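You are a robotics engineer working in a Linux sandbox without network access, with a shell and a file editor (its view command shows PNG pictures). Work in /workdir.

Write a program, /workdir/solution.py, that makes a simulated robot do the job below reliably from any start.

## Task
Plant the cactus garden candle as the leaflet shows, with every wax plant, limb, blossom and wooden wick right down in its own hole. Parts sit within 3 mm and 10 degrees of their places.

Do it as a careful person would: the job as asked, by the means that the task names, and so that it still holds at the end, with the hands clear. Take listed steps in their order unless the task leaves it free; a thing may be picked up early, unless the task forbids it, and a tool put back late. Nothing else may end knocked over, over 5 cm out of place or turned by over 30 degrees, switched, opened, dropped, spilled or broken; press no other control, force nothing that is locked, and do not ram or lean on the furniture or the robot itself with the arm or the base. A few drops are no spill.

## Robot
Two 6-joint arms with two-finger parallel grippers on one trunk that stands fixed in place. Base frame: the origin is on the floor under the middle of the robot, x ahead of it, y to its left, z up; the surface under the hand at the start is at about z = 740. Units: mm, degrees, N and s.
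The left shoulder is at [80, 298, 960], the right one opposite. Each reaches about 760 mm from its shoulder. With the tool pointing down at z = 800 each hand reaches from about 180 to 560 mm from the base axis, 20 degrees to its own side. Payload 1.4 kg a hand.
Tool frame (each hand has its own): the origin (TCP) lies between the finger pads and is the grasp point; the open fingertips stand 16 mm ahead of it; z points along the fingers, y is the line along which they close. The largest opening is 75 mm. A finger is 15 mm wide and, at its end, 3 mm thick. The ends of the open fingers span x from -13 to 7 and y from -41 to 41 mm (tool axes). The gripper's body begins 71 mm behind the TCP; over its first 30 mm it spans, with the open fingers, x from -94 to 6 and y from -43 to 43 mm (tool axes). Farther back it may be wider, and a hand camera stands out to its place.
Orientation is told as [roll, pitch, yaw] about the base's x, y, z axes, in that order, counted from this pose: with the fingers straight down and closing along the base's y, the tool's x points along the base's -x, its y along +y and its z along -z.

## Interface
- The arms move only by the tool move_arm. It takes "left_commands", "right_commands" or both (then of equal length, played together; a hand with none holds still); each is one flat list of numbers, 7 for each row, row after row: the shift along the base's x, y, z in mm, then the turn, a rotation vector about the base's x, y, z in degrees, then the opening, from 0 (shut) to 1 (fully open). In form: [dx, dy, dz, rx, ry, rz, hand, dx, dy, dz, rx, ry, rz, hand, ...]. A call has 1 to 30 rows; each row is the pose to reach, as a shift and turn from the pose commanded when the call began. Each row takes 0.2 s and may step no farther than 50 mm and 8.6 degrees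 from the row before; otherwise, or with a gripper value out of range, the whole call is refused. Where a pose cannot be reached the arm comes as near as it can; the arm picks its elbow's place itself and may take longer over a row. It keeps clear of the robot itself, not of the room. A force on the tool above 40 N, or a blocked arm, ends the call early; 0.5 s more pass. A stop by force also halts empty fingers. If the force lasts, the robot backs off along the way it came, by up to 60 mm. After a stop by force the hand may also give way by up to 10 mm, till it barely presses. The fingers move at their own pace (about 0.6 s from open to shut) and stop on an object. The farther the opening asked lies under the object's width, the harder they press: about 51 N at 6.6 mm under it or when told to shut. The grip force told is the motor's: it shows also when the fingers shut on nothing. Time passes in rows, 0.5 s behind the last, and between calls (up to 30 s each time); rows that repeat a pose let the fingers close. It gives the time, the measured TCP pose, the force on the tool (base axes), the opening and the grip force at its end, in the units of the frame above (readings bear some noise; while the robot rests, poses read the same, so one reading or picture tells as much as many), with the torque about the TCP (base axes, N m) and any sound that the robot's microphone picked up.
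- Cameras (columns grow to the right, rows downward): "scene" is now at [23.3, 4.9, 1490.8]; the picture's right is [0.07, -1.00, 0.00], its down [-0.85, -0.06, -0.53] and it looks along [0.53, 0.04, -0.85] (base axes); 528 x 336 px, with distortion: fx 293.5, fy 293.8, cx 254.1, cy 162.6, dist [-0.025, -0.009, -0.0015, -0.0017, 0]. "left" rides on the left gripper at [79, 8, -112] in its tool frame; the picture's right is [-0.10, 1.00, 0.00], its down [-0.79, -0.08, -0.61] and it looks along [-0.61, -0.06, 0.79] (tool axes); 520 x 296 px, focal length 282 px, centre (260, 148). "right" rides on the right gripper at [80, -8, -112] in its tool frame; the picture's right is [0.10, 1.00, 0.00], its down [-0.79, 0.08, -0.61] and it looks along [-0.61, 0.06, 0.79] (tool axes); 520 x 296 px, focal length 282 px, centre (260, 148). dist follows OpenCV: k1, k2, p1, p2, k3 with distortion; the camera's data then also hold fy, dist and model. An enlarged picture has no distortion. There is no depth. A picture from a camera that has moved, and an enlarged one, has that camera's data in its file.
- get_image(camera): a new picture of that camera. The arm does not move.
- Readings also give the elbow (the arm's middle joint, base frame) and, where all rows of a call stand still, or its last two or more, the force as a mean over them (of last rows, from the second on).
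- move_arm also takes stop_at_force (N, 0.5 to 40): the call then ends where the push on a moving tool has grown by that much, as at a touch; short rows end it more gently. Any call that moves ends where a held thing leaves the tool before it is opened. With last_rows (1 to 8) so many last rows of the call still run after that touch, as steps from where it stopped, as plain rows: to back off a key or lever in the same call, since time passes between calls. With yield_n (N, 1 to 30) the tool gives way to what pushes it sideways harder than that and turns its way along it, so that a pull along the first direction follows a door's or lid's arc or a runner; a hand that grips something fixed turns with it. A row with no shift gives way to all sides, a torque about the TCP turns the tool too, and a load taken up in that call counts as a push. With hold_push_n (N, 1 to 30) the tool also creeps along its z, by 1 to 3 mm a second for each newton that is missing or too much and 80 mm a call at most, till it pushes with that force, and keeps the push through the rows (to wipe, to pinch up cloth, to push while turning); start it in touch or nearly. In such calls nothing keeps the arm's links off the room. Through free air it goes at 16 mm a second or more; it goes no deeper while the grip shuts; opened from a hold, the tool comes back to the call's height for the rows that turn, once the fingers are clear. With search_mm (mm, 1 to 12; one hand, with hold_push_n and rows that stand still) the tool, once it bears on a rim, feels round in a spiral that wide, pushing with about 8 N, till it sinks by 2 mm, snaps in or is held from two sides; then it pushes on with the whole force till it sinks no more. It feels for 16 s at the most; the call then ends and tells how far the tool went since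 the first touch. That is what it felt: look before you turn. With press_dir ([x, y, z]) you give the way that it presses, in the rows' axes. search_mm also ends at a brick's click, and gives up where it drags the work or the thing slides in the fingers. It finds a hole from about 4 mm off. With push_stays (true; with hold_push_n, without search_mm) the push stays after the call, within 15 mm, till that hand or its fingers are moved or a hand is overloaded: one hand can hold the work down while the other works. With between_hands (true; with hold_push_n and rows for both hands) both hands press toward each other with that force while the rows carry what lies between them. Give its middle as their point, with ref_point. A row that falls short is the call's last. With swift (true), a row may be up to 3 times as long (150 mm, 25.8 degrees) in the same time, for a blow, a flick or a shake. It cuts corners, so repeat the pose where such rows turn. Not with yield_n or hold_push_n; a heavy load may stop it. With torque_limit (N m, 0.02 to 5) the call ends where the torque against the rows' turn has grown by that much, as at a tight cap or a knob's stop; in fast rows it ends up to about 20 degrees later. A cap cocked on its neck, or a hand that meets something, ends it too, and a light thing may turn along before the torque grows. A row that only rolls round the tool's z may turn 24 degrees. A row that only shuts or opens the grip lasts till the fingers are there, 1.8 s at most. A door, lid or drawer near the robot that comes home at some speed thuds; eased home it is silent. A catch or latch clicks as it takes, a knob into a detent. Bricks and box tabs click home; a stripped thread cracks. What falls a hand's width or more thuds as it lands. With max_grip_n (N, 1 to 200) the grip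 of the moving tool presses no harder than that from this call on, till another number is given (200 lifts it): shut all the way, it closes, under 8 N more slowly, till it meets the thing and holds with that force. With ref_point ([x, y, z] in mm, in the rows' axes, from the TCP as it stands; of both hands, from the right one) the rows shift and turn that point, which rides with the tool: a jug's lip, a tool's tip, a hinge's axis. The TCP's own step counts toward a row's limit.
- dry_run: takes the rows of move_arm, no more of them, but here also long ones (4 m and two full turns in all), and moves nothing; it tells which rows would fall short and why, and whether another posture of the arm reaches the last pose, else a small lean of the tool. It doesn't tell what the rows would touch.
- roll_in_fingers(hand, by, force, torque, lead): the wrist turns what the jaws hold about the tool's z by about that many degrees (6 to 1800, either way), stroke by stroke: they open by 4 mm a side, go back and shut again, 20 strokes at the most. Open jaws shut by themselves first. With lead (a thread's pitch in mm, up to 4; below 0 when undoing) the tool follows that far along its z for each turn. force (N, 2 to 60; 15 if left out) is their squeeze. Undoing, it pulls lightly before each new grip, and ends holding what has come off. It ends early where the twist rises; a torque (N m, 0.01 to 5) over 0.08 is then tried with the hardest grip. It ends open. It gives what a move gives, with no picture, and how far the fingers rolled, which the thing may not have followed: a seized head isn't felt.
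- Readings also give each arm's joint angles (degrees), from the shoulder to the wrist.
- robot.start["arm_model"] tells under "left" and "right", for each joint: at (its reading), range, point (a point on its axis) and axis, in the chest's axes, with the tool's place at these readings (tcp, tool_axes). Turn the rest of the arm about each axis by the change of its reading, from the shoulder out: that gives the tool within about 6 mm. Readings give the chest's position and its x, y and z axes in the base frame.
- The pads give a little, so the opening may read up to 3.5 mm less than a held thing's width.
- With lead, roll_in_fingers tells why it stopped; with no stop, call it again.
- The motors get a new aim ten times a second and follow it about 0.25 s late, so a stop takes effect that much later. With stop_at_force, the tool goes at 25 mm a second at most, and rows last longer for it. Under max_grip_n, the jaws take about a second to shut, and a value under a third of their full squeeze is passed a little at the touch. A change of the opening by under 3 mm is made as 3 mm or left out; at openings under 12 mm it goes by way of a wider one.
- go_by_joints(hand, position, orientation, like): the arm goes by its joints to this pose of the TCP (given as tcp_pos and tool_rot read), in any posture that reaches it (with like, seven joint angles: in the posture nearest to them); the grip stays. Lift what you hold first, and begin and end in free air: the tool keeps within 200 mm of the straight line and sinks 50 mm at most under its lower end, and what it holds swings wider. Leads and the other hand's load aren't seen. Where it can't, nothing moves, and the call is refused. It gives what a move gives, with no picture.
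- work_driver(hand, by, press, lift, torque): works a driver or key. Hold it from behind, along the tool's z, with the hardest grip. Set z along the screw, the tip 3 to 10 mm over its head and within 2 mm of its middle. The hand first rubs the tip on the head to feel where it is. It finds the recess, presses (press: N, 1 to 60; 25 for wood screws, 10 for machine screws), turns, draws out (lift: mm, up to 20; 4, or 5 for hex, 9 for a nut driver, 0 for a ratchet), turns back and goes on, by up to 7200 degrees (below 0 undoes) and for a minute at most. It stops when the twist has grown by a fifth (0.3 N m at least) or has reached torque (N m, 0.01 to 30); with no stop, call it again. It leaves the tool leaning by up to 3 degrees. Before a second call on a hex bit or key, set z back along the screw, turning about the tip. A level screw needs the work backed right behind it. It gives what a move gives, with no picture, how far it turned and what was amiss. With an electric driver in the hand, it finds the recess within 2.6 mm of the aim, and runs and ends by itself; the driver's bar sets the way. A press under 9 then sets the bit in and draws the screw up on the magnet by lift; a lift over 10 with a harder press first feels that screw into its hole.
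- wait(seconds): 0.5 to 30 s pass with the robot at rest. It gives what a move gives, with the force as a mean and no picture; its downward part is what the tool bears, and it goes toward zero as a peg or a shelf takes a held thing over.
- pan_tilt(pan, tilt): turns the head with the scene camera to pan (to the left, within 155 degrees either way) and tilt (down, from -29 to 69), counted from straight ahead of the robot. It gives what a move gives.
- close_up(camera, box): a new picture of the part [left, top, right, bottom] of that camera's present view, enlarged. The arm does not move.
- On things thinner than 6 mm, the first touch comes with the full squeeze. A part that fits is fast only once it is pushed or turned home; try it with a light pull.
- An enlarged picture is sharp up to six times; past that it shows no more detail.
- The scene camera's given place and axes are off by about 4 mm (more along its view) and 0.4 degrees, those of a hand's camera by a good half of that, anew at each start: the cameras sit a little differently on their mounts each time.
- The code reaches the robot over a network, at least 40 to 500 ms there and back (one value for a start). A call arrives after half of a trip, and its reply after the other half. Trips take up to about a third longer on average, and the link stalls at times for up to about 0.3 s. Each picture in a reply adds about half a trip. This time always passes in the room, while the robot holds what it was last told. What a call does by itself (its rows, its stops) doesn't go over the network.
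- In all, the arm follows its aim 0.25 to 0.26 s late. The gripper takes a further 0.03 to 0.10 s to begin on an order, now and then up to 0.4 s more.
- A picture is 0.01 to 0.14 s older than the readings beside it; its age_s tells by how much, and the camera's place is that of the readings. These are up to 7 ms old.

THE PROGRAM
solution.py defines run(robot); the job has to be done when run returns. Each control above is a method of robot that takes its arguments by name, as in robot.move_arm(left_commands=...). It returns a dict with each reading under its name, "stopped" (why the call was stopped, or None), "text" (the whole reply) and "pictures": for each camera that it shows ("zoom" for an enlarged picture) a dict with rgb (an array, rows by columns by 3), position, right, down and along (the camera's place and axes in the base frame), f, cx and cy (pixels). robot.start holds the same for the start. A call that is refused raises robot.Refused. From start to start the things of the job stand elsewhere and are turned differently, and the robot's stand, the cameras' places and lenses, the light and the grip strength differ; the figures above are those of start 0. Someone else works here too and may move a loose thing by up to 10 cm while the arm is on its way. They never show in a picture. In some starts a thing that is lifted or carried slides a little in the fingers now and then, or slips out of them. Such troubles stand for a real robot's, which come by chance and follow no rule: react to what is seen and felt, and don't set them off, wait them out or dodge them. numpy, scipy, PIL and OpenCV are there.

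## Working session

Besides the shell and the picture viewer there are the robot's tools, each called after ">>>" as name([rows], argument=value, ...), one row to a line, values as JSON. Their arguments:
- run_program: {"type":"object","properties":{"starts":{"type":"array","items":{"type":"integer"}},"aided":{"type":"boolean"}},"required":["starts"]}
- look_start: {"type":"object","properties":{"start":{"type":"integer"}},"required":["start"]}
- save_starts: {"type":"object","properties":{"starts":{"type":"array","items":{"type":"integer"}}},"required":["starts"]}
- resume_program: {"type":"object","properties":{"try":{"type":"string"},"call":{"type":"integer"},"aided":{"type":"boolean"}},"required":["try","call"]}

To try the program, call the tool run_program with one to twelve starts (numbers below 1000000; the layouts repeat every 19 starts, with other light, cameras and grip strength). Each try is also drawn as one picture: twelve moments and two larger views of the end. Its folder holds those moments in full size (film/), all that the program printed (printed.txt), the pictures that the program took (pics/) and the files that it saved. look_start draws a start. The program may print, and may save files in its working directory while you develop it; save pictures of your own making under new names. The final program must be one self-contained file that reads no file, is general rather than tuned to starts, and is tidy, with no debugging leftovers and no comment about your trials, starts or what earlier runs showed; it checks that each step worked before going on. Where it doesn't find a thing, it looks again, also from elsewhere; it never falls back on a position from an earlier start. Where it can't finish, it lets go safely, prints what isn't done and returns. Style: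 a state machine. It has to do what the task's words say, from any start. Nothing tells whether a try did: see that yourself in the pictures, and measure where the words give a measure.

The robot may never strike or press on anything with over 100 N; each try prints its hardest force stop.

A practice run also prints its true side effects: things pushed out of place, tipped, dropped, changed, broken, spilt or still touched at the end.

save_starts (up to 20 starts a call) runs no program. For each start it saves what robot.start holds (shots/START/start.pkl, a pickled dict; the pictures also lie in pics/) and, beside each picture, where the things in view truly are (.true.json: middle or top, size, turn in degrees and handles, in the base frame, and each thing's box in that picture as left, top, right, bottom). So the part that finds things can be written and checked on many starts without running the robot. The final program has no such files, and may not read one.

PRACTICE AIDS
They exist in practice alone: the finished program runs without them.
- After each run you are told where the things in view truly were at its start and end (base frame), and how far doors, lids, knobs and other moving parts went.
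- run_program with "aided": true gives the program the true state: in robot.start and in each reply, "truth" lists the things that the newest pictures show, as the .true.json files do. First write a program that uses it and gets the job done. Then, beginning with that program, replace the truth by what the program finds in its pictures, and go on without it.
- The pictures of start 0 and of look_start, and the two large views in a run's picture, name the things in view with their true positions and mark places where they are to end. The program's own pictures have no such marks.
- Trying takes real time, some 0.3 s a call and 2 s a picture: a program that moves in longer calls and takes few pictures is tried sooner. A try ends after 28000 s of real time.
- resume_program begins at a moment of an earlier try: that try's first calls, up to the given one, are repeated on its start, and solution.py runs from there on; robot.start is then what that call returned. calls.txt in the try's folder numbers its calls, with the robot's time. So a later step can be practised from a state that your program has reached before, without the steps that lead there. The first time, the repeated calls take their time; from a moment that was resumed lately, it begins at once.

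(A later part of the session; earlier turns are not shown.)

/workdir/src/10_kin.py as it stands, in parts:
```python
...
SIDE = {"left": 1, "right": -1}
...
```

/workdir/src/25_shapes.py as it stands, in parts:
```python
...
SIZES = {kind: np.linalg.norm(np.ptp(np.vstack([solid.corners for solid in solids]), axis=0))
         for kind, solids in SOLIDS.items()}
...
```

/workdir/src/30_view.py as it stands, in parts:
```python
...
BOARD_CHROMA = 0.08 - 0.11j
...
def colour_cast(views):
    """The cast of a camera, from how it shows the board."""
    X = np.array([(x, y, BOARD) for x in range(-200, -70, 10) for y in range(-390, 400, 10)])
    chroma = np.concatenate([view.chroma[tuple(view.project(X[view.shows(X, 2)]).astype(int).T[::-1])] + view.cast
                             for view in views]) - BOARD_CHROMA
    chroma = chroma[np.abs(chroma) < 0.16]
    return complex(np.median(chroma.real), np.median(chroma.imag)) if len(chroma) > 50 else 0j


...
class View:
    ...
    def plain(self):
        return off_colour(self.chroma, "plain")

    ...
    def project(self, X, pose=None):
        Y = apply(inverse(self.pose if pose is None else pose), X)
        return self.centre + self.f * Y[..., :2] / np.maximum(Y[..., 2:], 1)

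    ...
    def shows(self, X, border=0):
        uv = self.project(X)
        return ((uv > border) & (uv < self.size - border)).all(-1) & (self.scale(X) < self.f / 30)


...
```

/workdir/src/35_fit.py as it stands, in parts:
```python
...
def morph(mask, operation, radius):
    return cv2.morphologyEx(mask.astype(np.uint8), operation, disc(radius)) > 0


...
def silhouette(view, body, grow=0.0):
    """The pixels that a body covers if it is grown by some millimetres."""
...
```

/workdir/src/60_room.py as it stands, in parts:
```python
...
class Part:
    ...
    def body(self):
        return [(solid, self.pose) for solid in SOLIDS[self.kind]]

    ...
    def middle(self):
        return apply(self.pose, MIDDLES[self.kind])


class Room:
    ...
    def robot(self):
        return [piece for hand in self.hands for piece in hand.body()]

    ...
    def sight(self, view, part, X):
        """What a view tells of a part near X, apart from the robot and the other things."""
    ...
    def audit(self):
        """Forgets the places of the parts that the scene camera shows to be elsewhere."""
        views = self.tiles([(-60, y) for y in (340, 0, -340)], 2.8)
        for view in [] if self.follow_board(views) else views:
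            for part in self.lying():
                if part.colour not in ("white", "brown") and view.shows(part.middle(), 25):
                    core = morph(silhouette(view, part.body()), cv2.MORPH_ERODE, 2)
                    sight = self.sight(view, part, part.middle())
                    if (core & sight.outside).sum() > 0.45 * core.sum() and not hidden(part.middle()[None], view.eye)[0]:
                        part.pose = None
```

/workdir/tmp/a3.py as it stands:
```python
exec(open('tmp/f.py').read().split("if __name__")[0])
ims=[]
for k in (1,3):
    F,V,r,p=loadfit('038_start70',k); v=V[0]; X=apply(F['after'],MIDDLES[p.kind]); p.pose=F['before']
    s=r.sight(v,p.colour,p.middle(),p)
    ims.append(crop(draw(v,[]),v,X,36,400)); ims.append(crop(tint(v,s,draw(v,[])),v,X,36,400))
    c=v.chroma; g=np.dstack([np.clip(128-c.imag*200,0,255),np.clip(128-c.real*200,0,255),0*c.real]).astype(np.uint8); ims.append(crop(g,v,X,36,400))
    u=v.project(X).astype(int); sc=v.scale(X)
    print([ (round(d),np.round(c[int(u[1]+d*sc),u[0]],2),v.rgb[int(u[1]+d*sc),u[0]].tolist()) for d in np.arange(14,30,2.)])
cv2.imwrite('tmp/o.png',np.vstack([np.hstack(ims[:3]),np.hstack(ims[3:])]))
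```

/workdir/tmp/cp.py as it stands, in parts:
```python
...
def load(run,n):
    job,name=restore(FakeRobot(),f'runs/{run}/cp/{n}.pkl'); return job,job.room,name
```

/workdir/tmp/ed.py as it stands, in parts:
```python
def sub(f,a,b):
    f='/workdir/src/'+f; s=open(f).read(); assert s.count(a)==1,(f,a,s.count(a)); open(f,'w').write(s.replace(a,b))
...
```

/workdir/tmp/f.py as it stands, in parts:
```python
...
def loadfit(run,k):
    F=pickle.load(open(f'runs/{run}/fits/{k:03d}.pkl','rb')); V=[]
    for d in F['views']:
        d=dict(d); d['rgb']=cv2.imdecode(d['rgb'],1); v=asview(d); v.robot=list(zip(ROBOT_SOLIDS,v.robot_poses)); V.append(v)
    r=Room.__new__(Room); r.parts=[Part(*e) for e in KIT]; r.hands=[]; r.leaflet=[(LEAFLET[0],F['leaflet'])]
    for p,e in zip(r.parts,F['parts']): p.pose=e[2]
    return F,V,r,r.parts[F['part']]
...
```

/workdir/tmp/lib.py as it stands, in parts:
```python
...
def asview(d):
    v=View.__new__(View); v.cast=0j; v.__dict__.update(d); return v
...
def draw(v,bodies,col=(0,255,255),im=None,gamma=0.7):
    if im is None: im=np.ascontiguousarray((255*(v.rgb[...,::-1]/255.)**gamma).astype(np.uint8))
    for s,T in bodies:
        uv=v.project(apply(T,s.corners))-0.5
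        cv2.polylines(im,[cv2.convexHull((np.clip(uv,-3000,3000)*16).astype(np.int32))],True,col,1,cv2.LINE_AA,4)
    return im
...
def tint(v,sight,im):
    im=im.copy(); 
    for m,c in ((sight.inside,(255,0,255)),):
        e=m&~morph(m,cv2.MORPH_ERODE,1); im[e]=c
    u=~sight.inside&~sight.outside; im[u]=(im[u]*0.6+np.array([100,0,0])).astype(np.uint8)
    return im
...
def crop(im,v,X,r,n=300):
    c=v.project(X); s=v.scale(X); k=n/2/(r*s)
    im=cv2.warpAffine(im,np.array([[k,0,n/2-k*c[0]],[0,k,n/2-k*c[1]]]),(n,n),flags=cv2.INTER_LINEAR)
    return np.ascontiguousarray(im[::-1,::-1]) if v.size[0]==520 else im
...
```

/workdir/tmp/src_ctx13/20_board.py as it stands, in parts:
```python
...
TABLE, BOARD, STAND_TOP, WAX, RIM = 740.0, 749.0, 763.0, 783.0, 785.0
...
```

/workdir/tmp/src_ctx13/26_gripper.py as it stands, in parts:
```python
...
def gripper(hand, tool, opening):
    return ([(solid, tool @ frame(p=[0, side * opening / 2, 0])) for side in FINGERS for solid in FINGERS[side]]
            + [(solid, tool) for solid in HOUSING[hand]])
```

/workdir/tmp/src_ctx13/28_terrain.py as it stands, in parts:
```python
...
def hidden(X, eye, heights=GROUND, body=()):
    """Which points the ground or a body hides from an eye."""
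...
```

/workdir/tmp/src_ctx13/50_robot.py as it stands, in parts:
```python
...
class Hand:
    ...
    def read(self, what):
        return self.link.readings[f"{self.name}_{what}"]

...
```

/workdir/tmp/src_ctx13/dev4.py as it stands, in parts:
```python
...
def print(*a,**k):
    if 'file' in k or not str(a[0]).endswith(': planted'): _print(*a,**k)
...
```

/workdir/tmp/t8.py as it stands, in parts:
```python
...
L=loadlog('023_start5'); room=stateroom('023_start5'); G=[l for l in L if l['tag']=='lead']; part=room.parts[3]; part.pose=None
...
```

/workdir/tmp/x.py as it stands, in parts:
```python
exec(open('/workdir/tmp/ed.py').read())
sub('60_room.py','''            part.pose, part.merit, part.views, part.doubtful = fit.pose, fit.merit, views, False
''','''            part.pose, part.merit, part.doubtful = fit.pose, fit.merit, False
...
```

```bash
cd /workdir && export OMP_NUM_THREADS=1 && cp -r src tmp/src_ctx14 && cat > tmp/a2.py <<'EOF'
exec(open('tmp/lib.py').read())
import json
def new_cast(views):
    X = np.array([(x, y, BOARD) for x in range(-200, -70, 10) for y in range(-390, 400, 10)])
    pixels = [tuple(view.project(X[view.shows(X, 2)]).astype(int).T[::-1]) for view in views]
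    chroma = np.concatenate([view.chroma[at] + view.cast for view, at in zip(views, pixels)]) - BOARD_CHROMA
    light = np.concatenate([view.rgb[at].max(1) / np.percentile(view.rgb.max(2), 90) for view, at in zip(views, pixels)])
    return chroma, light
import os
def hist(run):
    S=pickle.load(open(sorted(glob.glob(f'runs/{run}/cp/*.pkl'),key=lambda f:int(os.path.basename(f)[:-4]))[0],'rb'))
    fs={}
    for f in sorted(glob.glob(f'runs/{run}/pics/0[0-9][0-9]_*.json')):
        j=json.load(open(f)); fs[f]=j
    def rgb_of(v,kind):
        for f,j in fs.items():
            if kind in f and np.abs(np.array(j['position'])-v['given'][:3,3]).max()<0.06 and abs(j['f']-v['f'])<0.5 and np.abs(np.array(j['along'])-v['given'][:3,2]).max()<2e-3 and abs(j['cx']-v['centre'][0])<1: return cv2.imread(f[:-4]+'png')[...,::-1]
    for name,cal,old in [('zoom',S['headcal'],S['wide']['cast'])]+[(h,S['more'][h]['cal'],S['more'][h]['cast']) for h in SIDE]:
        V=[]
        for r,v,X,s in cal['sightings']:
            rgb=rgb_of(v,name)
            if rgb is not None: w=asview(dict(v,rgb=rgb)); V.append(w)
        if not V: print(run,name,'no views'); continue
        c,l=new_cast(V); b=c[l>0.5]; m=complex(np.median(b.real),np.median(b.imag)); near=b[np.abs(b-m)<0.16]
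        print(run,name,len(V),len(c),len(b),len(near),'old %.3f%+.3fj  first %.3f%+.3fj  then %.3f%+.3fj'%(old.real,old.imag,m.real,m.imag,np.median(near.real),np.median(near.imag)))
for r in sys.argv[1:]: hist(r)
EOF
cat runs/054_start110/pics/006_zoom.json | head -c 600; echo; python tmp/a2.py 054_start106 054_start107 054_start108 054_start109 054_start110 054_start111 054_start112 054_start113 046_start96
```

```text
{"position": [29.8, 0.0, 1498.4], "right": [0.0012, -1.0, 0.0], "down": [-0.7882, -0.0009, -0.6154], "along": [0.6154, 0.0007, -0.7882], "f": 748.6, "cx": 245.7, "cy": 148.0, "age_s": 0.045}
054_start106 zoom 3 1333 1284 1197 old -0.009+0.019j  first -0.009+0.019j  then -0.009+0.019j
054_start106 left 10 4565 3047 2869 old 0.018+0.027j  first 0.018+0.024j  then 0.017+0.025j
054_start106 right 10 3859 2412 2248 old -0.025+0.015j  first -0.023+0.011j  then -0.023+0.011j
054_start107 zoom 3 1322 1272 1197 old 0.006-0.002j  first 0.006-0.002j  then 0.006-0.002j
054_start107 left 10 5383 4088 3857 old 0.040-0.027j  first 0.039-0.028j  then 0.039-0.027j
054_start107 right 10 5211 3566 3323 old 0.027-0.004j  first 0.028-0.006j  then 0.027-0.006j
054_start108 zoom 3 1545 1480 1372 old -0.010+0.024j  first -0.010+0.024j  then -0.010+0.024j
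054_start108 left 10 4722 3240 3002 old -0.020+0.020j  first -0.019+0.018j  then -0.020+0.018j
054_start108 right 10 5301 3659 3312 old -0.012+0.032j  first -0.010+0.030j  then -0.010+0.030j
054_start109 zoom 3 1178 1127 1035 old 0.059-0.027j  first 0.059-0.027j  then 0.059-0.027j
054_start109 left 10 4599 3072 2793 old 0.005-0.002j  first 0.004-0.005j  then 0.004-0.004j
054_start109 right 10 4231 3070 2789 old -0.124+0.056j  first -0.124+0.056j  then -0.124+0.056j
054_start110 zoom 3 1127 1086 1004 old 0.000+0.000j  first -0.905+0.333j  then -0.905+0.334j
054_start110 left 9 3792 2728 2608 old -0.020+0.024j  first -0.021+0.021j  then -0.022+0.022j
054_start110 right 9 3869 2469 2350 old -0.019+0.013j  first -0.018+0.010j  then -0.019+0.010j
054_start111 zoom 3 1589 1500 1356 old 0.029+0.018j  first 0.029+0.018j  then 0.029+0.018j
054_start111 left 10 4662 3035 2697 old -0.043+0.057j  first -0.044+0.055j  then -0.044+0.056j
054_start111 right 10 4525 3356 2955 old -0.048+0.060j  first -0.048+0.059j  then -0.048+0.059j
054_start112 zoom 3 1101 1062 996 old -0.014+0.018j  first -0.013+0.018j  then -0.014+0.018j
054_start112 left 10 5432 4017 3796 old -0.012+0.025j  first -0.012+0.023j  then -0.013+0.023j
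054_start112 right 10 4810 3368 3192 old 0.004+0.025j  first 0.005+0.023j  then 0.004+0.023j
054_start113 zoom 3 1174 1125 1058 old 0.058-0.006j  first 0.059-0.007j  then 0.058-0.006j
054_start113 left 10 4490 3083 2914 old -0.010+0.020j  first -0.009+0.016j  then -0.010+0.017j
054_start113 right 10 4143 2976 2813 old -0.044+0.061j  first -0.042+0.059j  then -0.042+0.060j
046_start96 zoom 3 1542 1467 1375 old 0.027-0.033j  first 0.027-0.034j  then 0.027-0.033j
046_start96 left 10 4317 2868 2715 old -0.006+0.009j  first -0.008+0.007j  then -0.008+0.007j
046_start96 right 10 4934 3352 3181 old 0.135-0.073j  first 0.143-0.083j  then 0.143-0.083j
```

```bash
cd /workdir && export OMP_NUM_THREADS=1 && python - <<'EOF'
exec(open('/workdir/tmp/ed.py').read())
sub('30_view.py','''    """The cast of a camera, from how it shows the board."""
    X = np.array([(x, y, BOARD) for x in range(-200, -70, 10) for y in range(-390, 400, 10)])
    chroma = np.concatenate([view.chroma[tuple(view.project(X[view.shows(X, 2)]).astype(int).T[::-1])] + view.cast
                             for view in views]) - BOARD_CHROMA
    chroma = chroma[np.abs(chroma) < 0.16]
    return complex(np.median(chroma.real), np.median(chroma.imag)) if len(chroma) > 50 else 0j
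''','''    """The cast of a camera, from how it shows the board where the dark gripper does not cover it."""
    X, chroma = np.array([(x, y, BOARD) for x in range(-200, -70, 10) for y in range(-390, 400, 10)]), []
    for view in views:
        pixels, light = tuple(view.project(X[view.shows(X, 2)]).astype(int).T[::-1]), view.rgb.max(2)
        chroma += list(view.chroma[pixels][light[pixels] > 0.5 * np.percentile(light, 90)] + view.cast - BOARD_CHROMA)
    return complex(np.median(np.real(chroma)), np.median(np.imag(chroma))) if len(chroma) > 50 else 0j
''')
sub('60_room.py','''"""Forgets the places of the parts that the scene camera shows to be elsewhere."""''','''"""Doubts the places of the parts that the scene camera does not show there."""''')
sub('60_room.py','''not hidden(part.middle()[None], view.eye)[0]:
                        part.pose = None''','''not hidden(part.middle()[None], view.eye)[0]:
                        part.doubtful = True''')
EOF
cat > tmp/a1.py <<'EOF'
exec(open('tmp/f.py').read().split("TINT=True")[0])
run='054_start110'; ims=[]
for k in range(0,155):
    try: F,V,r,p=loadfit(run,k)
    except FileNotFoundError: break
    for v in V:
        if v.hand is None and F['args'] and np.size(F['args'][0])==3 and F['args'][0][2]==0.5:
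            v.cast=-0.905+0.333j
            X=p.middle(); s=r.sight(v,p,X)
            core=morph(silhouette(v,p.body()),cv2.MORPH_ERODE,2)
            c=v.chroma[core]; print(k,p,'chroma',np.percentile(c.real,[50]),np.percentile(c.imag,[50]),'rgb',np.median(v.rgb[core],0),'in %.2f out %.2f'%((core&s.inside).sum()/core.sum(),(core&s.outside).sum()/core.sum()))
            ims+= [crop(tint(v,s,draw(v,[])),v,X,SIZES[p.kind]/2+10,200)]
ims+=[np.zeros_like(ims[0])]*(-len(ims)%6)
cv2.imwrite('tmp/o.png',np.vstack([np.hstack(ims[i:i+6]) for i in range(0,len(ims),6)]))
EOF
python tmp/a1.py
```

```text
9 green trunk chroma [-0.8] [-0.37] rgb [ 21. 138. 129.] in 0.80 out 0.01
16 lime large pad chroma [-0.16] [-0.51] rgb [ 33. 104.  88.] in 0.58 out 0.18
25 brown wick chroma [0.21] [-0.12] rgb [20. 48. 76.] in 0.00 out 0.24
30 brown wick chroma [0.26] [-0.17] rgb [23. 45. 53.] in 0.13 out 0.25
42 purple leafy rosette chroma [-0.05] [0.17] rgb [17. 49. 88.] in 0.41 out 0.00
47 green plump rosette chroma [-0.74] [-0.25] rgb [ 9. 61. 70.] in 0.53 out 0.01
57 red rose chroma [0.9] [0.23] rgb [32. 37. 68.] in 0.43 out 0.00
67 white pale rosette chroma [-0.02] [0.1] rgb [ 36.  97. 153.] in 0.00 out 0.79
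96 lime small pad chroma [-0.16] [-0.48] rgb [27. 87. 72.] in 0.53 out 0.05
132 orange blossom chroma [0.63] [-0.59] rgb [54. 72. 53.] in 0.37 out 0.30
```

View /workdir/tmp/o.png

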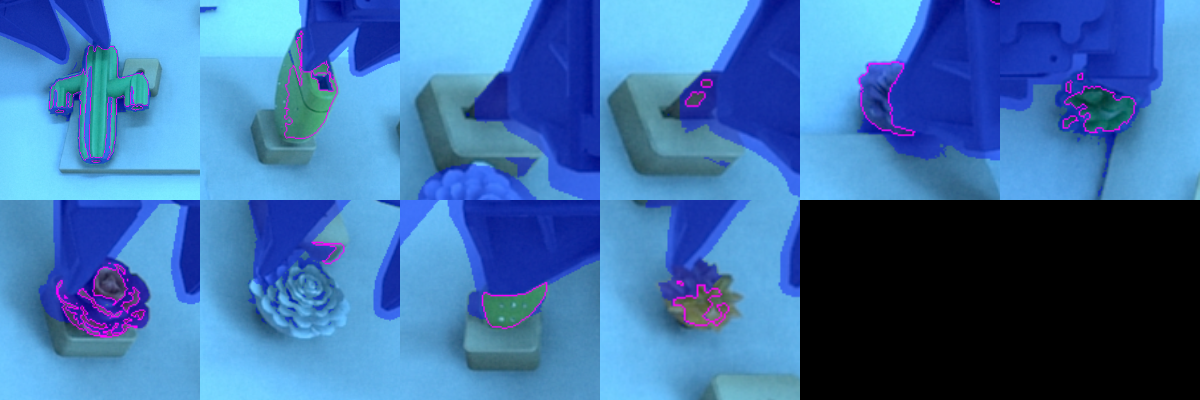

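```bash
cd /workdir && export OMP_NUM_THREADS=1 && python - <<'EOF'
import cv2,numpy as np
for f in ('runs/054_start110/pics/007_zoom.png','runs/054_start110/pics/408_zoom.png','runs/054_start110/pics/005_scene.png','runs/054_start111/pics/007_zoom.png'):
    im=cv2.GaussianBlur(cv2.imread(f)[...,::-1].astype(np.float32),(0,0),1); L=np.log(im+4); print(f)
    for g in range(20,250,20):
        m=(im[...,1]>=g)&(im[...,1]<g+20)
        if m.sum()>300: print('  G',g,m.sum(),np.median(im[m],0).round(),'%.2f %.2f'%(np.median((L[...,0]-L[...,1])[m]),np.median((L[...,2]-L[...,1])[m])))
EOF
```

```text
runs/054_start110/pics/007_zoom.png
  G 60 779 [ 28.  77. 105.] -0.92 0.33
  G 80 4667 [ 36.  93. 143.] -0.88 0.43
  G 100 7742 [ 42. 107. 163.] -0.88 0.42
  G 120 4135 [ 50. 130. 191.] -0.89 0.39
  G 140 5896 [ 62. 152. 221.] -0.84 0.38
  G 160 13880 [ 72. 172. 251.] -0.84 0.36
  G 180 33792 [ 80. 191. 254.] -0.83 0.27
  G 200 58944 [ 88. 206. 254.] -0.82 0.20
  G 220 7340 [ 94. 229. 254.] -0.88 0.10
  G 240 39633 [114. 253. 254.] -0.78 0.00
runs/054_start110/pics/408_zoom.png
  G 20 6994 [ 9. 31. 59.] -1.04 0.59
  G 40 17015 [15. 48. 85.] -1.04 0.54
  G 60 13361 [ 25.  71. 116.] -0.97 0.51
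  G 80 15474 [ 33.  91. 145.] -0.96 0.49
  G 100 18592 [ 46. 110. 167.] -0.83 0.39
  G 120 23116 [ 55. 130. 191.] -0.81 0.39
  G 140 33148 [ 65. 151. 224.] -0.82 0.39
  G 160 31742 [ 71. 168. 247.] -0.82 0.38
  G 180 16070 [ 79. 189. 254.] -0.83 0.29
  G 200 328 [ 87. 202. 255.] -0.82 0.23
runs/054_start110/pics/005_scene.png
  G 20 1600 [10. 37. 67.] -1.05 0.58
  G 40 8865 [17. 51. 83.] -1.00 0.51
  G 60 14091 [ 26.  69. 112.] -0.95 0.50
  G 80 16075 [ 35.  92. 148.] -0.90 0.51
  G 100 7552 [ 47. 106. 173.] -0.76 0.48
  G 120 6379 [ 59. 130. 215.] -0.72 0.51
  G 140 16037 [ 77. 155. 254.] -0.67 0.47
  G 160 16350 [ 80. 165. 254.] -0.68 0.42
  G 180 19608 [ 79. 191. 254.] -0.86 0.27
  G 200 22985 [ 87. 211. 254.] -0.86 0.18
  G 220 26592 [ 95. 227. 254.] -0.86 0.11
  G 240 21266 [107. 254. 254.] -0.84 0.00
runs/054_start111/pics/007_zoom.png
  G 40 611 [59. 55. 38.] 0.08 -0.34
  G 60 5270 [83. 73. 63.] 0.11 -0.09
  G 80 6684 [97. 87. 77.] 0.11 -0.09
  G 100 6253 [119. 111.  93.] 0.09 -0.14
  G 120 12885 [146. 133. 116.] 0.10 -0.10
  G 140 34314 [169. 153. 139.] 0.11 -0.09
  G 160 62295 [190. 171. 155.] 0.11 -0.09
  G 180 20563 [203. 192. 186.] 0.05 -0.02
  G 200 27920 [238. 207. 165.] 0.13 -0.23
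```

```bash
cd /workdir && export OMP_NUM_THREADS=1 && python - <<'EOF'
exec(open('/workdir/tmp/ed.py').read())
sub('30_view.py','''    """The cast of a camera, from how it shows the board where the dark gripper does not cover it."""''','''    """The cast of a camera, from how it shows the board where that is neither glaring nor covered by the dark gripper."""''')
sub('30_view.py','''        chroma += list(view.chroma[pixels][light[pixels] > 0.5 * np.percentile(light, 90)] + view.cast - BOARD_CHROMA)
''','''        plain = (light > 0.5 * np.percentile(light, 90)) & (light < 250)
        chroma += list(view.chroma[pixels][plain[pixels]] + view.cast - BOARD_CHROMA)
''')
s=open('tmp/a2.py').read()
s=s[:s.index("        c,l=new_cast")]+"        m=colour_cast(V); print(run,name,len(V),'old %.3f%+.3fj  new %.3f%+.3fj'%(old.real,old.imag,m.real,m.imag))\nfor r in sys.argv[1:]: hist(r)\n"
open('tmp/a2.py','w').write(s)
EOF
python tmp/a2.py 054_start106 054_start109 054_start110 054_start111 046_start96; sed -i 's/-0.905+0.333j/-0.92+0.48j/' tmp/a1.py; python tmp/a1.py
```

```text
054_start106 zoom 3 old -0.009+0.019j  new -0.009+0.019j
054_start106 left 10 old 0.018+0.027j  new 0.019+0.024j
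054_start106 right 10 old -0.025+0.015j  new -0.023+0.011j
054_start109 zoom 3 old 0.059-0.027j  new 0.059-0.027j
054_start109 left 10 old 0.005-0.002j  new 0.004-0.005j
054_start109 right 10 old -0.124+0.056j  new -0.124+0.056j
054_start110 zoom 3 old 0.000+0.000j  new -0.898+0.330j
054_start110 left 9 old -0.020+0.024j  new -0.021+0.021j
054_start110 right 9 old -0.019+0.013j  new -0.018+0.010j
054_start111 zoom 3 old 0.029+0.018j  new 0.029+0.018j
054_start111 left 10 old -0.043+0.057j  new -0.044+0.055j
054_start111 right 10 old -0.048+0.060j  new -0.048+0.059j
046_start96 zoom 3 old 0.027-0.033j  new 0.027-0.034j
046_start96 left 10 old -0.006+0.009j  new -0.008+0.007j
046_start96 right 10 old 0.135-0.073j  new 0.143-0.083j
9 green trunk chroma [-0.79] [-0.52] rgb [ 21. 138. 129.] in 0.91 out 0.00
16 lime large pad chroma [-0.15] [-0.65] rgb [ 33. 104.  88.] in 0.77 out 0.02
25 brown wick chroma [0.23] [-0.27] rgb [20. 48. 76.] in 0.00 out 0.24
30 brown wick chroma [0.28] [-0.32] rgb [23. 45. 53.] in 0.31 out 0.24
42 purple leafy rosette chroma [-0.03] [0.03] rgb [17. 49. 88.] in 0.38 out 0.01
47 green plump rosette chroma [-0.73] [-0.4] rgb [ 9. 61. 70.] in 0.68 out 0.01
57 red rose chroma [0.92] [0.08] rgb [32. 37. 68.] in 0.79 out 0.00
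67 white pale rosette chroma [-0.] [-0.04] rgb [ 36.  97. 153.] in 0.85 out 0.00
96 lime small pad chroma [-0.14] [-0.62] rgb [27. 87. 72.] in 0.56 out 0.04
132 orange blossom chroma [0.65] [-0.74] rgb [54. 72. 53.] in 0.66 out 0.13
```

View /workdir/tmp/o.png

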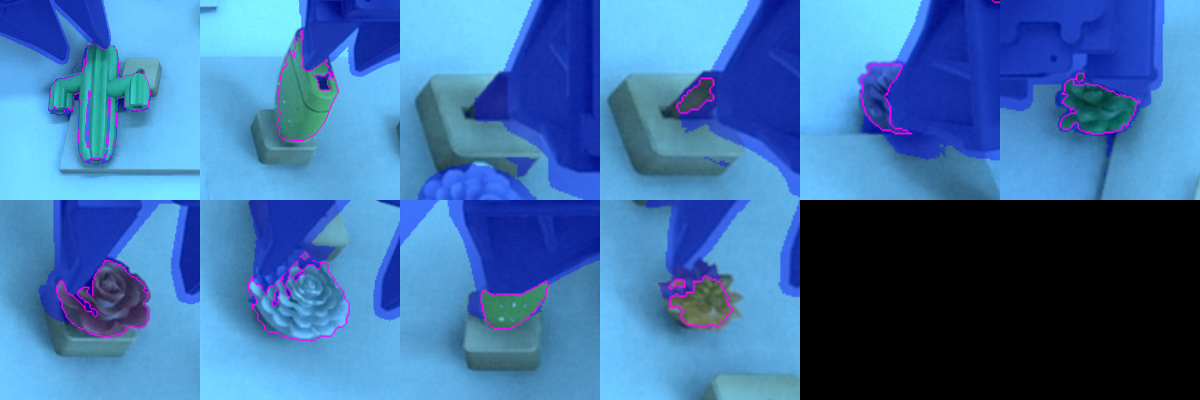

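```bash
cd /workdir && export OMP_NUM_THREADS=1 && cp tmp/a2.py tmp/a3.py && python - <<'EOF'
s=open('tmp/a3.py').read()
s=s[:s.index("        m=colour_cast")]+'''        for top in (250,240,230):
            X=np.array([(x, y, BOARD) for x in range(-200, -70, 4) for y in range(-390, 400, 4)]); c=[]
            for view in V:
                pixels, light = tuple(view.project(X[view.shows(X, 2)]).astype(int).T[::-1]), view.rgb.max(2)
                plain = (light > 0.5 * np.percentile(light, 90)) & (light < top)
                c += list(view.chroma[pixels][plain[pixels]] + view.cast - BOARD_CHROMA)
            print(run,name,top,len(c),'%.3f %.3f'%(np.median(np.real(c)),np.median(np.imag(c))))
for r in sys.argv[1:]: hist(r)
'''
open('tmp/a3.py','w').write(s)
EOF
python tmp/a3.py 054_start110 054_start111
```

```text
054_start110 zoom 250 952 -0.907 0.448
054_start110 zoom 240 760 -0.902 0.309
054_start110 zoom 230 613 -0.894 0.276
054_start110 left 250 17767 -0.021 0.021
054_start110 left 240 17748 -0.021 0.021
054_start110 left 230 17699 -0.021 0.021
054_start110 right 250 16124 -0.019 0.010
054_start110 right 240 16113 -0.019 0.010
054_start110 right 230 16094 -0.019 0.010
054_start111 zoom 250 9597 0.029 0.018
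054_start111 zoom 240 9596 0.029 0.018
054_start111 zoom 230 9593 0.029 0.018
054_start111 left 250 19653 -0.044 0.055
054_start111 left 240 19652 -0.044 0.055
054_start111 left 230 19121 -0.044 0.054
054_start111 right 250 21668 -0.048 0.059
054_start111 right 240 21667 -0.048 0.059
054_start111 right 230 21659 -0.048 0.059
```

```bash
cd /workdir && export OMP_NUM_THREADS=1 && cat src/20_board.py | head -24; sed -i 's/range(-200, -70, 4) for y in range(-390, 400, 4)/range(-200, -30, 5) for y in range(-390, 400, 5)/' tmp/a3.py && python tmp/a3.py 054_start110 054_start111 054_start109 046_start96 | grep " 250 "
```

```text
# --------------------------------------------------------------- the board
# Places are told in the board's frame: x and y from the middle of the trough,
# x toward the leaflet, and z from the floor.
TABLE, BOARD, STAND_TOP, WAX, RIM = 740.0, 749.0, 763.0, 783.0, 785.0
CHAMFER = 0.8
ROUND, WIDE_SLOT, SHORT_SLOT, THIN_SLOT = (5.6, 5.6), (5.0, 12.0), (4.0, 8.0), (2.6, 12.6)
TROUGH_HOLES = {
    "large barrel": (26, 98, ROUND), "trunk": (30, 5, WIDE_SLOT), "large pad": (30, -94, WIDE_SLOT),
    "left wick": (2, 55, THIN_SLOT), "right wick": (2, -48, THIN_SLOT),
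    "purple rosette": (-34, 112, ROUND), "green rosette": (-34, 68, ROUND), "small barrel": (-32, 20, ROUND),
    "red rosette": (-34, -28, ROUND), "blue rosette": (-34, -71, ROUND), "white rosette": (-34, -114, ROUND)}
STANDS = np.array([(x, side * y, STAND_TOP) for x in (40, -55, -150) for y in (200, 275, 350) for side in (1, -1)])
SLOTTED_STANDS = {(40, 275): (WIDE_SLOT, 0), (40, -200): (WIDE_SLOT, 0), (-55, 200): (SHORT_SLOT, -90),
                  (-55, 275): (SHORT_SLOT, -90), (-150, -275): (THIN_SLOT, -90), (-150, -350): (THIN_SLOT, -90)}
ROUND_STANDS = np.array([stand for stand in STANDS if tuple(stand[:2]) not in SLOTTED_STANDS])
MARKS = np.vstack([[(x, y, WAX) for x, y, _ in TROUGH_HOLES.values()], ROUND_STANDS])
MARK_SIZES = np.array([size for _, _, size in TROUGH_HOLES.values()] + [ROUND] * len(ROUND_STANDS))
HOLES = ([((x, y, WAX), size, -90) for x, y, size in TROUGH_HOLES.values()]
         + [(stand, *SLOTTED_STANDS.get(tuple(stand[:2]), (ROUND, 0))) for stand in STANDS])
054_start110 zoom 250 1431 -0.919 0.495
054_start110 left 250 14337 -0.020 0.020
054_start110 right 250 14084 -0.018 0.009
054_start111 zoom 250 7427 0.029 0.017
054_start111 left 250 15930 -0.043 0.054
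054_start111 right 250 18122 -0.047 0.058
054_start109 zoom 250 5926 0.059 -0.028
054_start109 left 250 16452 0.004 -0.006
054_start109 right 250 17332 -0.124 0.055
046_start96 zoom 250 7166 0.027 -0.035
046_start96 left 250 16830 -0.007 0.004
046_start96 right 250 17041 0.143 -0.084
```

```bash
cd /workdir && export OMP_NUM_THREADS=1 && python - <<'EOF'
exec(open('/workdir/tmp/ed.py').read())
sub('30_view.py','for x in range(-200, -70, 10) for y in range(-390, 400, 10)]','for x in range(-200, -30, 5) for y in range(-390, 400, 5)]')
EOF
python tmp/a2.py 054_start110; grep -n -B14 -A8 '!!' runs/054_start112/trace.txt | cut -c1-220 | head -50; grep pink runs/054_start108/trace.txt | cut -c1-200
```

```text
054_start110 zoom 3 old 0.000+0.000j  new -0.919+0.495j
054_start110 left 9 old -0.020+0.024j  new -0.020+0.020j
054_start110 right 9 old -0.019+0.013j  new -0.018+0.009j
227-line_up @616 t746 cpu65 cost 0.4 lean 7 to [-34.  68. 783.]
228-    l creep [-1.3  1.3 -3.6] gap  F [-1.2, 0.9, 0.5]
229-   refit#38 green plump rosette True agree 0.51 clash 0.00 spill 0.00 moved [ 0.1 -0.  -0.3] [ 4.4 -6.3 -0.1] l(0.4)[0.1 0.1] r(0.5)[ 0.2 -0. ] s(0.4)[ 0.2 -0.1] r(0.5)[ 0.1 -0.1]
230-insert @627 t758 cpu65 
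231-    l creep [ 0.5 -0.8  1.6] gap  F [2.7, -1.3, 0.0]
232-    l creep [-1.2  0.8 -0.2] gap  F [-0.9, 0.6, 0.4]
233-    l creep [ 1.4 -0.9  1.7] gap  F [2.8, -1.5, 0.2]
234-    press 1.5 0 part at [0.4 0.5 8. ] F [-1.8, 0.6, 1.2]
235-    press 0.8 2.5 part at [ 4.2 -0.7  7.5] F [6.1, -2.0, 1.2]
236-    press 0.8 4 part at [0.6 2.  1.5] F [5.5, -3.0, 0.9]
237-    press 1.5 0 part at [ 3.8  0.5 -1.4] F [1.2, -0.7, 1.2]
238-    press 0.5 0 part at [ 4.5  0.  -0.7] F [0.8, 0.0, 0.7]
239-   refit#39 green plump rosette True agree 0.34 clash 0.00 spill 0.00 moved [-1.2  0.8  1.5] [-0.4  0.8 -0.2] l(1.0)[-1.1  0.8] r(0.4)[0.1 0.2] s(1.0)[-0.   0.7]
240-release @640 t787 cpu66 
241:   !! stopped in row 11 (left hand): the force on the tool passed its limit at 40 N (the readings are from after the stop); the commanded pose is now the measured one []
242-    anchor left 0.0
243-   TROUBLE the left arm did not get through: stopped in row 11 (left hand): the force on the tool passed its limit at 40 N (the readings are from after the stop); the commanded pose is now the measured one
244-recover @643 t793 cpu66 
245-take_stock @644 t794 cpu66 
246-   holes 12.0 shift 0.1
247-choose @652 t804 cpu67 
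248-pick @652 t804 cpu67 green plump rosette right cost 3.0 lean 0 w 31 at [-31.  69. 784.] tilt 0
249-    r creep [ 1.  -0.6  3.9] gap  F [-0.1, -0.6, 0.7]
   identify pink [-104.  300.  761.] [('pink blossom', array([-102. ,  301.1,  757. ]), array([ 0., -0.,  1.]), np.float64(1.02))]
pick @1166 t1668 cpu117 pink blossom left cost 2.2 lean 30 w 22 at [-102.  301.  757.] tilt 0
   refit#102 pink blossom True agree 0.85 clash 0.00 spill 0.00 moved [0.6 0.1 0.2] [-0.1 -0.7 -0. ] l(0.4)[0.  0.1]
   refit#103 pink blossom True agree 0.51 clash 0.00 spill 0.00 moved [-0.4 -0.1 -0.5] [-0.2  0.2 -0. ] l(0.4)[-0.  -0.1]
   refit#106 pink blossom True agree 0.48 clash 0.00 spill 0.00 moved [-1.3  0.7  0.5] [0.1 0.4 0.1] l(0.3)[0. 0.] r(0.3)[ 0. -0.] s(0.3)[-0. -0.] r(0.3)[ 0. -0.]
   refit#107 pink blossom True agree 0.10 clash 0.00 spill 0.00 moved [ 0.1 -0.   0. ] [ 0.  0. -0.] l(1.0)[-0.1 -0.3] r(0.3)[-0.  0.] s(1.0)[-0. -0.]
   refit#108 pink blossom True agree 0.71 clash 0.00 spill 0.00 moved [ 0.  -0.1 -0.6] [ 0.1 -0.4  0.1] l(1.0)[-0.1  0.2] r(0.3)[ 0. -0.] s(1.0)[ 0.3 -0. ]
   refit#132 pink blossom True agree 0.58 clash 0.00 spill 0.00 moved [-0.   0.  -0.3] [-0.  -0.2  0. ] r(0.3)[0. 0.]
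```

```bash
cd /workdir && export OMP_NUM_THREADS=1 && cat src/10_kin.py | sed -n 1,200p | grep -n "LOW\|HIGH" ; python - <<'EOF'
import pickle,numpy as np
np.set_printoptions(precision=1,suppress=True,linewidth=170)
K=pickle.load(open('runs/054_start112/k.pkl','rb'))
i=[n for n,k in enumerate(K) if k[0]=='left' and list(k[3])==[0.8,0.0,0.7]][0]
for k in K[i-9:i+5]: print(k[0],k[1],k[2],k[3])
EOF
sed -n 636,646p runs/054_start112/calls.txt; cat src/70_plan.py
```

```text
79:LOW = np.array([-120.0, -88, 19, -88, -88, -118])
80:HIGH = np.array([120.0, 118, 175, 88, 88, 118])
117:    return q, np.minimum(np.minimum(q - LOW, HIGH - q).min(-1), 110 * (1 - cos))
right [ 27.3  -4.1 151.9 -14.1   0.6 -40.6] [ 27.3  -4.2 151.8 -14.    0.5 -40.4] [-0.8, -1.4, 1.0]
left [-30.4  69.7  33.   73.5  -3.4 -73.9] [-30.3  69.9  33.2  73.6  -3.1 -73.4] [2.7, -1.3, 0.0]
left [-30.5  70.   32.5  73.9  -3.4 -73.9] [-30.3  70.6  31.5  74.4  -3.  -73.5] [-0.9, 0.6, 0.4]
left [-30.5  69.7  33.   73.8  -3.4 -73.9] [-30.3  70.6  31.9  74.6  -3.  -73.4] [2.8, -1.5, 0.2]
left [-30.5  69.3  34.5  72.2  -3.4 -73.9] [-30.4  69.6  33.9  72.8  -3.  -74. ] [-1.6, 1.3, -0.6]
left [-30.3  70.7  33.2  73.4  -2.7 -73.5] [-30.3  70.2  33.2  73.2  -2.9 -73.4] [-1.8, 0.6, 1.2]
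left [-30.3  70.5  33.4  73.2  -2.8 -73.5] [-30.2  71.3  31.   73.7  -2.9 -73.1] [6.1, -2.0, 1.2]
left [-30.3  70.5  33.5  73.   -2.8 -73.5] [-30.3  71.3  32.5  73.3  -2.4 -73.3] [5.5, -3.0, 0.9]
left [-30.3  70.7  35.2  71.4  -2.7 -73.5] [-30.3  70.1  35.4  70.4  -2.4 -73.4] [1.2, -0.7, 1.2]
left [-30.3  70.4  35.1  71.4  -2.9 -73.5] [-30.3  70.6  34.1  71.2  -2.5 -73.4] [0.8, 0.0, 0.7]
left [-30.3  70.4  35.1  71.4  -2.9 -73.5] [-30.3  70.9  33.7  71.4  -2.7 -73.5] [0.1, 0.5, 0.8]
right [-25. -45. 120.  70.   0.   0.] [-24.7 -44.6 120.1  69.6  -0.2  -0.1] [0.2, 0.8, 0.0]
left [ 25. -45. 120.  70.   0.   0.] [ 24.4 -44.9 120.1  70.1  -0.   -0.4] [-0.2, -1.1, 0.2]
left [ 25. -45. 120.  70.   0.   0.] [ 24.1 -45.  120.2  70.    0.4  -0.5] [-0.4, 0.0, -0.2]
636 787.2 s move_arm
637 787.3 s get_image
638 787.4 s close_up
639 787.5 s close_up
640 787.6 s close_up
641 789.0 s move_arm
642 792.0 s move_arm
643 792.8 s go_by_joints
644 794.4 s wait
645 794.5 s dry_run
646 797.9 s move_arm


# ----------------------------------------------------------------- planning
BY_SEAT, BY_HANDOVER, DEAD_END = 3.5, 4.5, 30.0


def strain(q, margin):
    """The cost of postures that come near the ends of the joints."""
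    bend = np.abs(q[..., 4])
    costs = (14 - margin).clip(0) / 5 + (8 - margin).clip(0) + (bend - 55).clip(0) / 15
    return np.where((margin > 3) & (bend < 78), costs, np.inf)


@dataclass(eq=False)
class Way:
    """How a part gets on from a grasp: into a hole, or at the joints `meeting` into a grasp of the other hand."""
    cost: float = np.inf
    hand: Hand = None
    grasp: np.ndarray = None
    width: float = 0.0
    target: np.ndarray = None
    meeting: np.ndarray = None
    next_grasp: np.ndarray = None
    next_width: float = 0.0


def cheapest(ways):
    return min(ways, key=lambda way: way.cost, default=Way())


class Planner:
    """Finds the cheapest way of one part to one of some poses, each of which has a cost of its own.

    After failures the costs of the grasps are shuffled, so that other ones get their turn.
    """

    def __init__(self, room, part, goals, failures):
        self.room, self.part, self.goals = room, part, goals
        self.terrain, self.spins, grasps = room.terrain(part), spins_of(part.kind), grasps_of(part.kind)
        self.chance = np.random.default_rng(failures)
        self.grasps = grasps.dearer(min(1.5 * failures, 6) * self.chance.random(len(grasps)) ** 0.5)

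    def access(self, hand, pose, grasps, more):
        """The cost of each grasp on the part at a pose, with the way in and out, and the part's best spin for it."""
        poses = pose @ self.spins
        tools, openings = poses @ grasps.tools[:, None], opened(grasps.widths, more)
        costs = strain(*hand.solve(tools))
        g, s = np.nonzero(np.isfinite(costs))
        for rows in np.array_split(np.arange(len(g)), len(g) // 1500 + 1):
            points, needs = gripper_points(hand.name, openings[g[rows]])
            costs[g[rows], s[rows]] += CRAMP[self.terrain.room(apply(tools[g[rows], s[rows]], points), needs)]
        costs += 0.004 * np.abs(hand.solve(tools)[0][..., 4:]).sum(-1)
        costs[np.argsort(np.argsort(costs, axis=1), axis=1) > 2] = np.inf
        for distance, rise in ((STANDOFF, 0), (0, LIFT), (0, 0), (14, 0), (0, 12)):
            g, s = np.nonzero(np.isfinite(costs))
            q, margin = hand.solve(shifted(backed(tools[g, s], distance), rise * UP))
            tiers = hand.room(q, self.terrain, 0, (openings if distance else (grasps.widths - 2).clip(0))[g], [])
            costs[g, s] += 0.15 * (strain(q, margin) + CRAMP[tiers])
        return costs.min(1), poses[costs.argmin(1)]

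    def placing(self, hand, grasps, targets):
        """The cost of putting the part down from each grasp, and the pose to put it in."""
        best, poses = np.full(len(grasps), np.inf), np.zeros((len(grasps), 4, 4))
        for target, extra in targets:
            costs, spun = self.access(hand, shifted(target, 1.5 * UP), grasps, LEAVING)
            better = costs + extra < best
            best[better], poses[better] = costs[better] + extra, shifted(spun[better], -1.5 * UP)
        return best, poses

    def picking(self, hand, pose, grasps):
        """The grasps that can take the part from a pose, turned as they have to be."""
        costs, spun = self.access(hand, pose, grasps, TAKING)
        return Grasps(inverse(pose) @ spun @ grasps.tools, grasps.widths, grasps.costs).dearer(costs)

    def finishing(self, hand, targets):
        return self.grasps.dearer(self.placing(hand, self.grasps, targets)[0])

    def free_stands(self):
        return [seat for seat in SEATS[self.part.kind] if seat[2, 3] < WAX and self.room.fits(self.part, seat)]

    def stopovers(self):
        """Seats from which the part can be taken to its goal, with the cost of that."""
        last = {hand: self.finishing(hand, self.goals) for hand in self.room.hands}
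        seats = [seat for seat in self.free_stands()
                 if self.part not in self.room.lying() or not same_place(self.part.kind, seat, self.part.pose, 6, 30)]
        seats.sort(key=lambda seat: max(apart(seat, self.room.link.base @ hand.root)[0] for hand in last))
        costs = [min(self.picking(hand, seat, grasps).costs.min(initial=np.inf) for hand, grasps in last.items())
                 for seat in seats[:6]]
        return [(seat, cost + BY_SEAT) for seat, cost in zip(seats, costs) if cost < np.inf]

    def direct(self, hand, held, targets):
        costs, poses = self.placing(hand, held, targets)
        if not np.isfinite(costs).any():
            return Way()
        k = (costs + held.costs).argmin()
        return Way(costs[k] + held.costs[k], hand, held.tools[k], held.widths[k], poses[k])

    def pairs(self, giver, held, taken):
        """Pairs of grasps that leave each other room, cheapest first: their cost, their numbers, and the second one as spun."""
        chance = np.random.default_rng(0)
        i, j = (np.argsort(grasps.costs + chance.random(len(grasps)))[:600] for grasps in (held, taken))
        axes = self.spins[:, :3, :3] @ taken.tools[j, None, :3, 2:3]
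        rank = np.empty((len(i), *axes.shape[:2]), np.float32)
        for row, k in zip(rank, i):
            cos = axes[..., 0] @ held.tools[k, :3, 2]
            row[:] = (held.costs[k] + taken.costs[j, None] + 3 * chance.random(cos.shape, np.float32)
                      + np.where(cos < 0.55, 2 * cos.clip(0), np.inf))
        count = min(6000, rank.size - 1)
        a, b, s = np.nonzero(rank < np.partition(rank, count, axis=None)[count] + 1e-4)
        i, j, spun = i[a], j[b], self.spins[s] @ taken.tools[j[b]]
        tiers = np.full(len(i), TIERS)
        for one, two in ((0, TAKING), (TAKING, 0)):
            sides = [(giver.name, held.tools[i], held.widths[i] + one), (giver.other.name, spun, taken.widths[j] + two)]
            for (name, tools, openings), (other, frames, gap) in (sides, sides[::-1]):
                for rows in np.array_split(np.flatnonzero(tiers), 6):
                    points, needs = gripper_points(name, openings[rows])
                    X = apply(inverse(frames[rows]) @ tools[rows], points)
                    tiers[rows] = np.minimum(tiers[rows], room_from_gripper(X, np.maximum(needs, 2), other, gap[rows]))
        costs = held.costs[i] + taken.costs[j] + 1.3 * CRAMP[tiers]
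        return [(costs[k], i[k], j[k], spun[k]) for k in np.argsort(costs) if tiers[k]]

    def postures(self, hand):
        """Joints and tool frames with which a hand can offer a part in front of the trough."""
        turns = tool_turn(*(grid.ravel() for grid in np.meshgrid(
            np.arange(-150, 151, 15), np.arange(5, 111, 13), np.arange(-180, 180, 20))))
        places = apply(self.room.link.base, [(x, y, z) for x, z in ((370, 910), (430, 850), (470, 900)) for y in (-70, 0, 70)])
        tools = frame(turns[:, None], places).reshape(-1, 4, 4)
        q, margin = hand.solve(tools)
        costs = np.where(margin > 8, strain(q, margin) + fall_risk(tools[:, :3, 3]) / 25, np.inf)
        good = np.isfinite(costs)
        costs = costs[good] - 0.2 * np.minimum(hand.marks_in_view(tools[good] @ hand.mount), 3)
        return q[good], tools[good], costs

    def meeting(self, giver, postures, grasp, width, next_grasp, next_width):
        """The cost and the giver's joints of the best posture for a handover."""
        q, tools, costs = postures
        taker, poses = giver.other, tools @ inverse(grasp)
        (at, margin), (before, spare) = (taker.solve(backed(poses @ next_grasp, distance)) for distance in (0, STANDOFF))
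        away, rest = giver.solve(backed(tools, STANDOFF))
        costs = costs + strain(at, margin - 4) + 0.3 * strain(before, spare - 2) + 0.3 * strain(away, rest)
        best = np.argsort(costs)[:min(120, np.isfinite(costs).sum())]
        for hand, joints, gap in ((giver, q, width), (taker, at, next_width),
                                  (taker, before, next_width), (giver, away, width)):
            best = best[hand.room(joints[best], self.terrain, 5, opened(gap, TAKING), []) > 1]
        best = best[self.terrain.room(apply(poses[best], PART_CLOUDS[self.part.kind].points), 5) > 2]
        costs[best] -= 0.3 * np.minimum(taker.marks_in_view(taker.cameras(before[best])), 3)
        for k in best[np.argsort(costs[best])][:8]:
            if all(hand.room(joints[k:k + 1], self.terrain, 5, gap, list(zip(LINKS, hand.other.frames(others[k]))))[0] > 1
                   for hand, joints, others, gap in ((taker, at, q, next_width), (giver, q, at, width))):
                return costs[k] + 1.5, q[k]
        return np.inf, None

    def handovers(self, giver, held, taken, count):
        """The cheapest ways to pass the part from some grasps of a hand to some of the other one."""
        if not len(held) or not len(taken):
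            return []
        ways, postures, tried = [], self.postures(giver), []
        for cost, i, j, spun in self.pairs(giver, held, taken):
            offset = inverse(held.tools[i]) @ spun
            key = np.r_[offset[:3, :3].ravel(), held.tools[i, 2, :3] * (count > 10)]
            if tried and np.linalg.norm(tried - key, axis=1).min() < 0.25:
                continue
            tried.append(key)
            more, q = self.meeting(giver, postures, held.tools[i], held.widths[i], spun, taken.widths[j])
            if q is not None:
                ways.append(Way(cost + more + BY_HANDOVER, giver, held.tools[i], held.widths[i],
                                meeting=q, next_grasp=spun, next_width=taken.widths[j]))
            if len(ways) == count or len(tried) == 150:
                break
        return ways

    def best(self, sources):
        """The cheapest way from some grasps of each hand, trying the roundabout ones only if they can pay."""
        sources = {hand: held for hand, held in sources.items() if len(held)}
        least = min((held.costs.min() for held in sources.values()), default=np.inf)
        way, targets = cheapest(self.direct(hand, held, self.goals) for hand, held in sources.items()), self.goals
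        if way.cost > least + BY_SEAT + 2:
            targets = self.goals + self.stopovers()
            way = cheapest([way] + [self.direct(hand, held, targets[len(self.goals):]) for hand, held in sources.items()])
        if way.cost > least + BY_HANDOVER + 4:
            way = cheapest([way] + [found for hand, held in sources.items()
                                    for found in self.handovers(hand, held, self.finishing(hand.other, targets), 6)])
        if way.cost > least + 2 * BY_HANDOVER + 6:
            for hand, held in sources.items():
                back = self.handovers(hand.other, self.grasps, self.finishing(hand, targets), 40)
                between = Grasps([w.grasp for w in back], [w.width for w in back], [w.cost for w in back])
                way = cheapest([way] + self.handovers(hand, held, between, 6))
        return way

    def from_rest(self):
        return self.best({hand: self.picking(hand, self.part.pose, self.grasps) for hand in self.room.hands})

    def from_hand(self, hand, planned):
        """The way on from the grasp as it is seen, or else as it was planned, if that is much the same."""
        near = same_place(self.part.kind, hand.hold, inverse(planned), 4, 8)
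        grasps = Grasps([inverse(hand.hold), planned], [hand.width] * 2, [0, 3 if near else np.inf])
        return self.best({hand: grasps.dearer(0)})

    def to_stand(self, hand):
        """The way to put a held part back into a free stand."""
        return self.direct(hand, Grasps([inverse(hand.hold)], [hand.width], [0]), [(seat, 0) for seat in self.free_stands()])

    def rescue(self):
        """A way to take a part that has no usual way, if need be with the fingers brushing the ground."""
        pose, sources = self.part.pose, {}
        for hand in self.room.hands:
            found = []
            for _ in range(8):
                grasps = odd_grasps(self.part.kind, pose, self.chance)
                grasps = grasps.dearer(strain(*hand.solve(pose @ grasps.tools)))
                for distance, give in ((0, 4), (0, 2), (0, 0), (14, 2), (STANDOFF, 0)):
                    q, margin = hand.solve(shifted(backed(pose @ grasps.tools, distance), give * UP))
                    tiers = np.concatenate([hand.room(q[rows], self.terrain, 0, opened(grasps.widths[rows], TAKING), [])
                                            for rows in np.array_split(np.arange(len(q)), len(q) // 1000 + 1)])
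                    cramp = CRAMP[tiers].clip(0, np.inf if distance or give == 4 else 4)
                    grasps = grasps.dearer(np.where(margin > 0, cramp * (0.3 if distance else 1), np.inf))
                grasps = fitting(self.part.kind, grasps)
                found += zip(grasps.tools, grasps.widths, grasps.costs)
            if found:
                sources[hand] = Grasps(*zip(*sorted(found, key=lambda entry: entry[2])[:300]))
        takings = [Way(held.costs[0] + DEAD_END, hand, held.tools[0], held.widths[0]) for hand, held in sources.items()]
        return cheapest(takings + [self.best(sources)])

    def laying(self, hand):
        """The way to lay a held part down on a free spot in front of the trough, as low as it will lie."""
        R = tool_turn(*(grid.ravel() for grid in np.meshgrid(
            np.arange(-60, 61, 15), np.arange(0, 81, 10), np.arange(-110, 111, 20))))
        load = apply(hand.hold, PART_CLOUDS[self.part.kind].points) @ R.transpose(0, 2, 1)
        middles, gap = R @ apply(hand.hold, MIDDLES[self.part.kind]), opened(hand.width, LEAVING)
        lowest = np.minimum(load[..., 2].min(1), (R[:, 2] @ gripper_points(hand.name, gap)[0].T).min(1) - 4)
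        heights = middles[:, 2] - lowest
        ways = []
        for spot in [(x, y, BOARD) for x in (-150, -115) for y in range(-150, 151, 50)]:
            tools = frame(R, spot - np.c_[middles[:, :2], lowest])
            crowded = ground_at(spot + 15 * np.mgrid[-3:4, -3:4, :1].reshape(3, -1).T, self.terrain.heights) > BOARD
            costs = strain(*hand.solve(tools)) + heights / 3 + crowded.sum() + (lowest < load[..., 2].min(1) - 3) * 3
            best = np.argsort(costs)[:60]
            for way in (6 * UP, LIFT * UP, -STANDOFF * R[best, :, 2]):
                q, margin = hand.solve(shifted(tools[best], way))
                costs[best] += 0.3 * strain(q, margin) + CRAMP[hand.room(q, self.terrain, 0, gap, [])]
            k = best[costs[best].argmin()]
            ways.append(Way(costs[k], hand, target=tools[k] @ hand.hold))
        return cheapest(ways)
```

```bash
cd /workdir && cat > solution.py <<'EOF'
def run(robot):
    print(robot.start['text'])
    for c in ('scene','right'):
        robot.get_image(camera=c)
EOF
```

```text
(no output)
```

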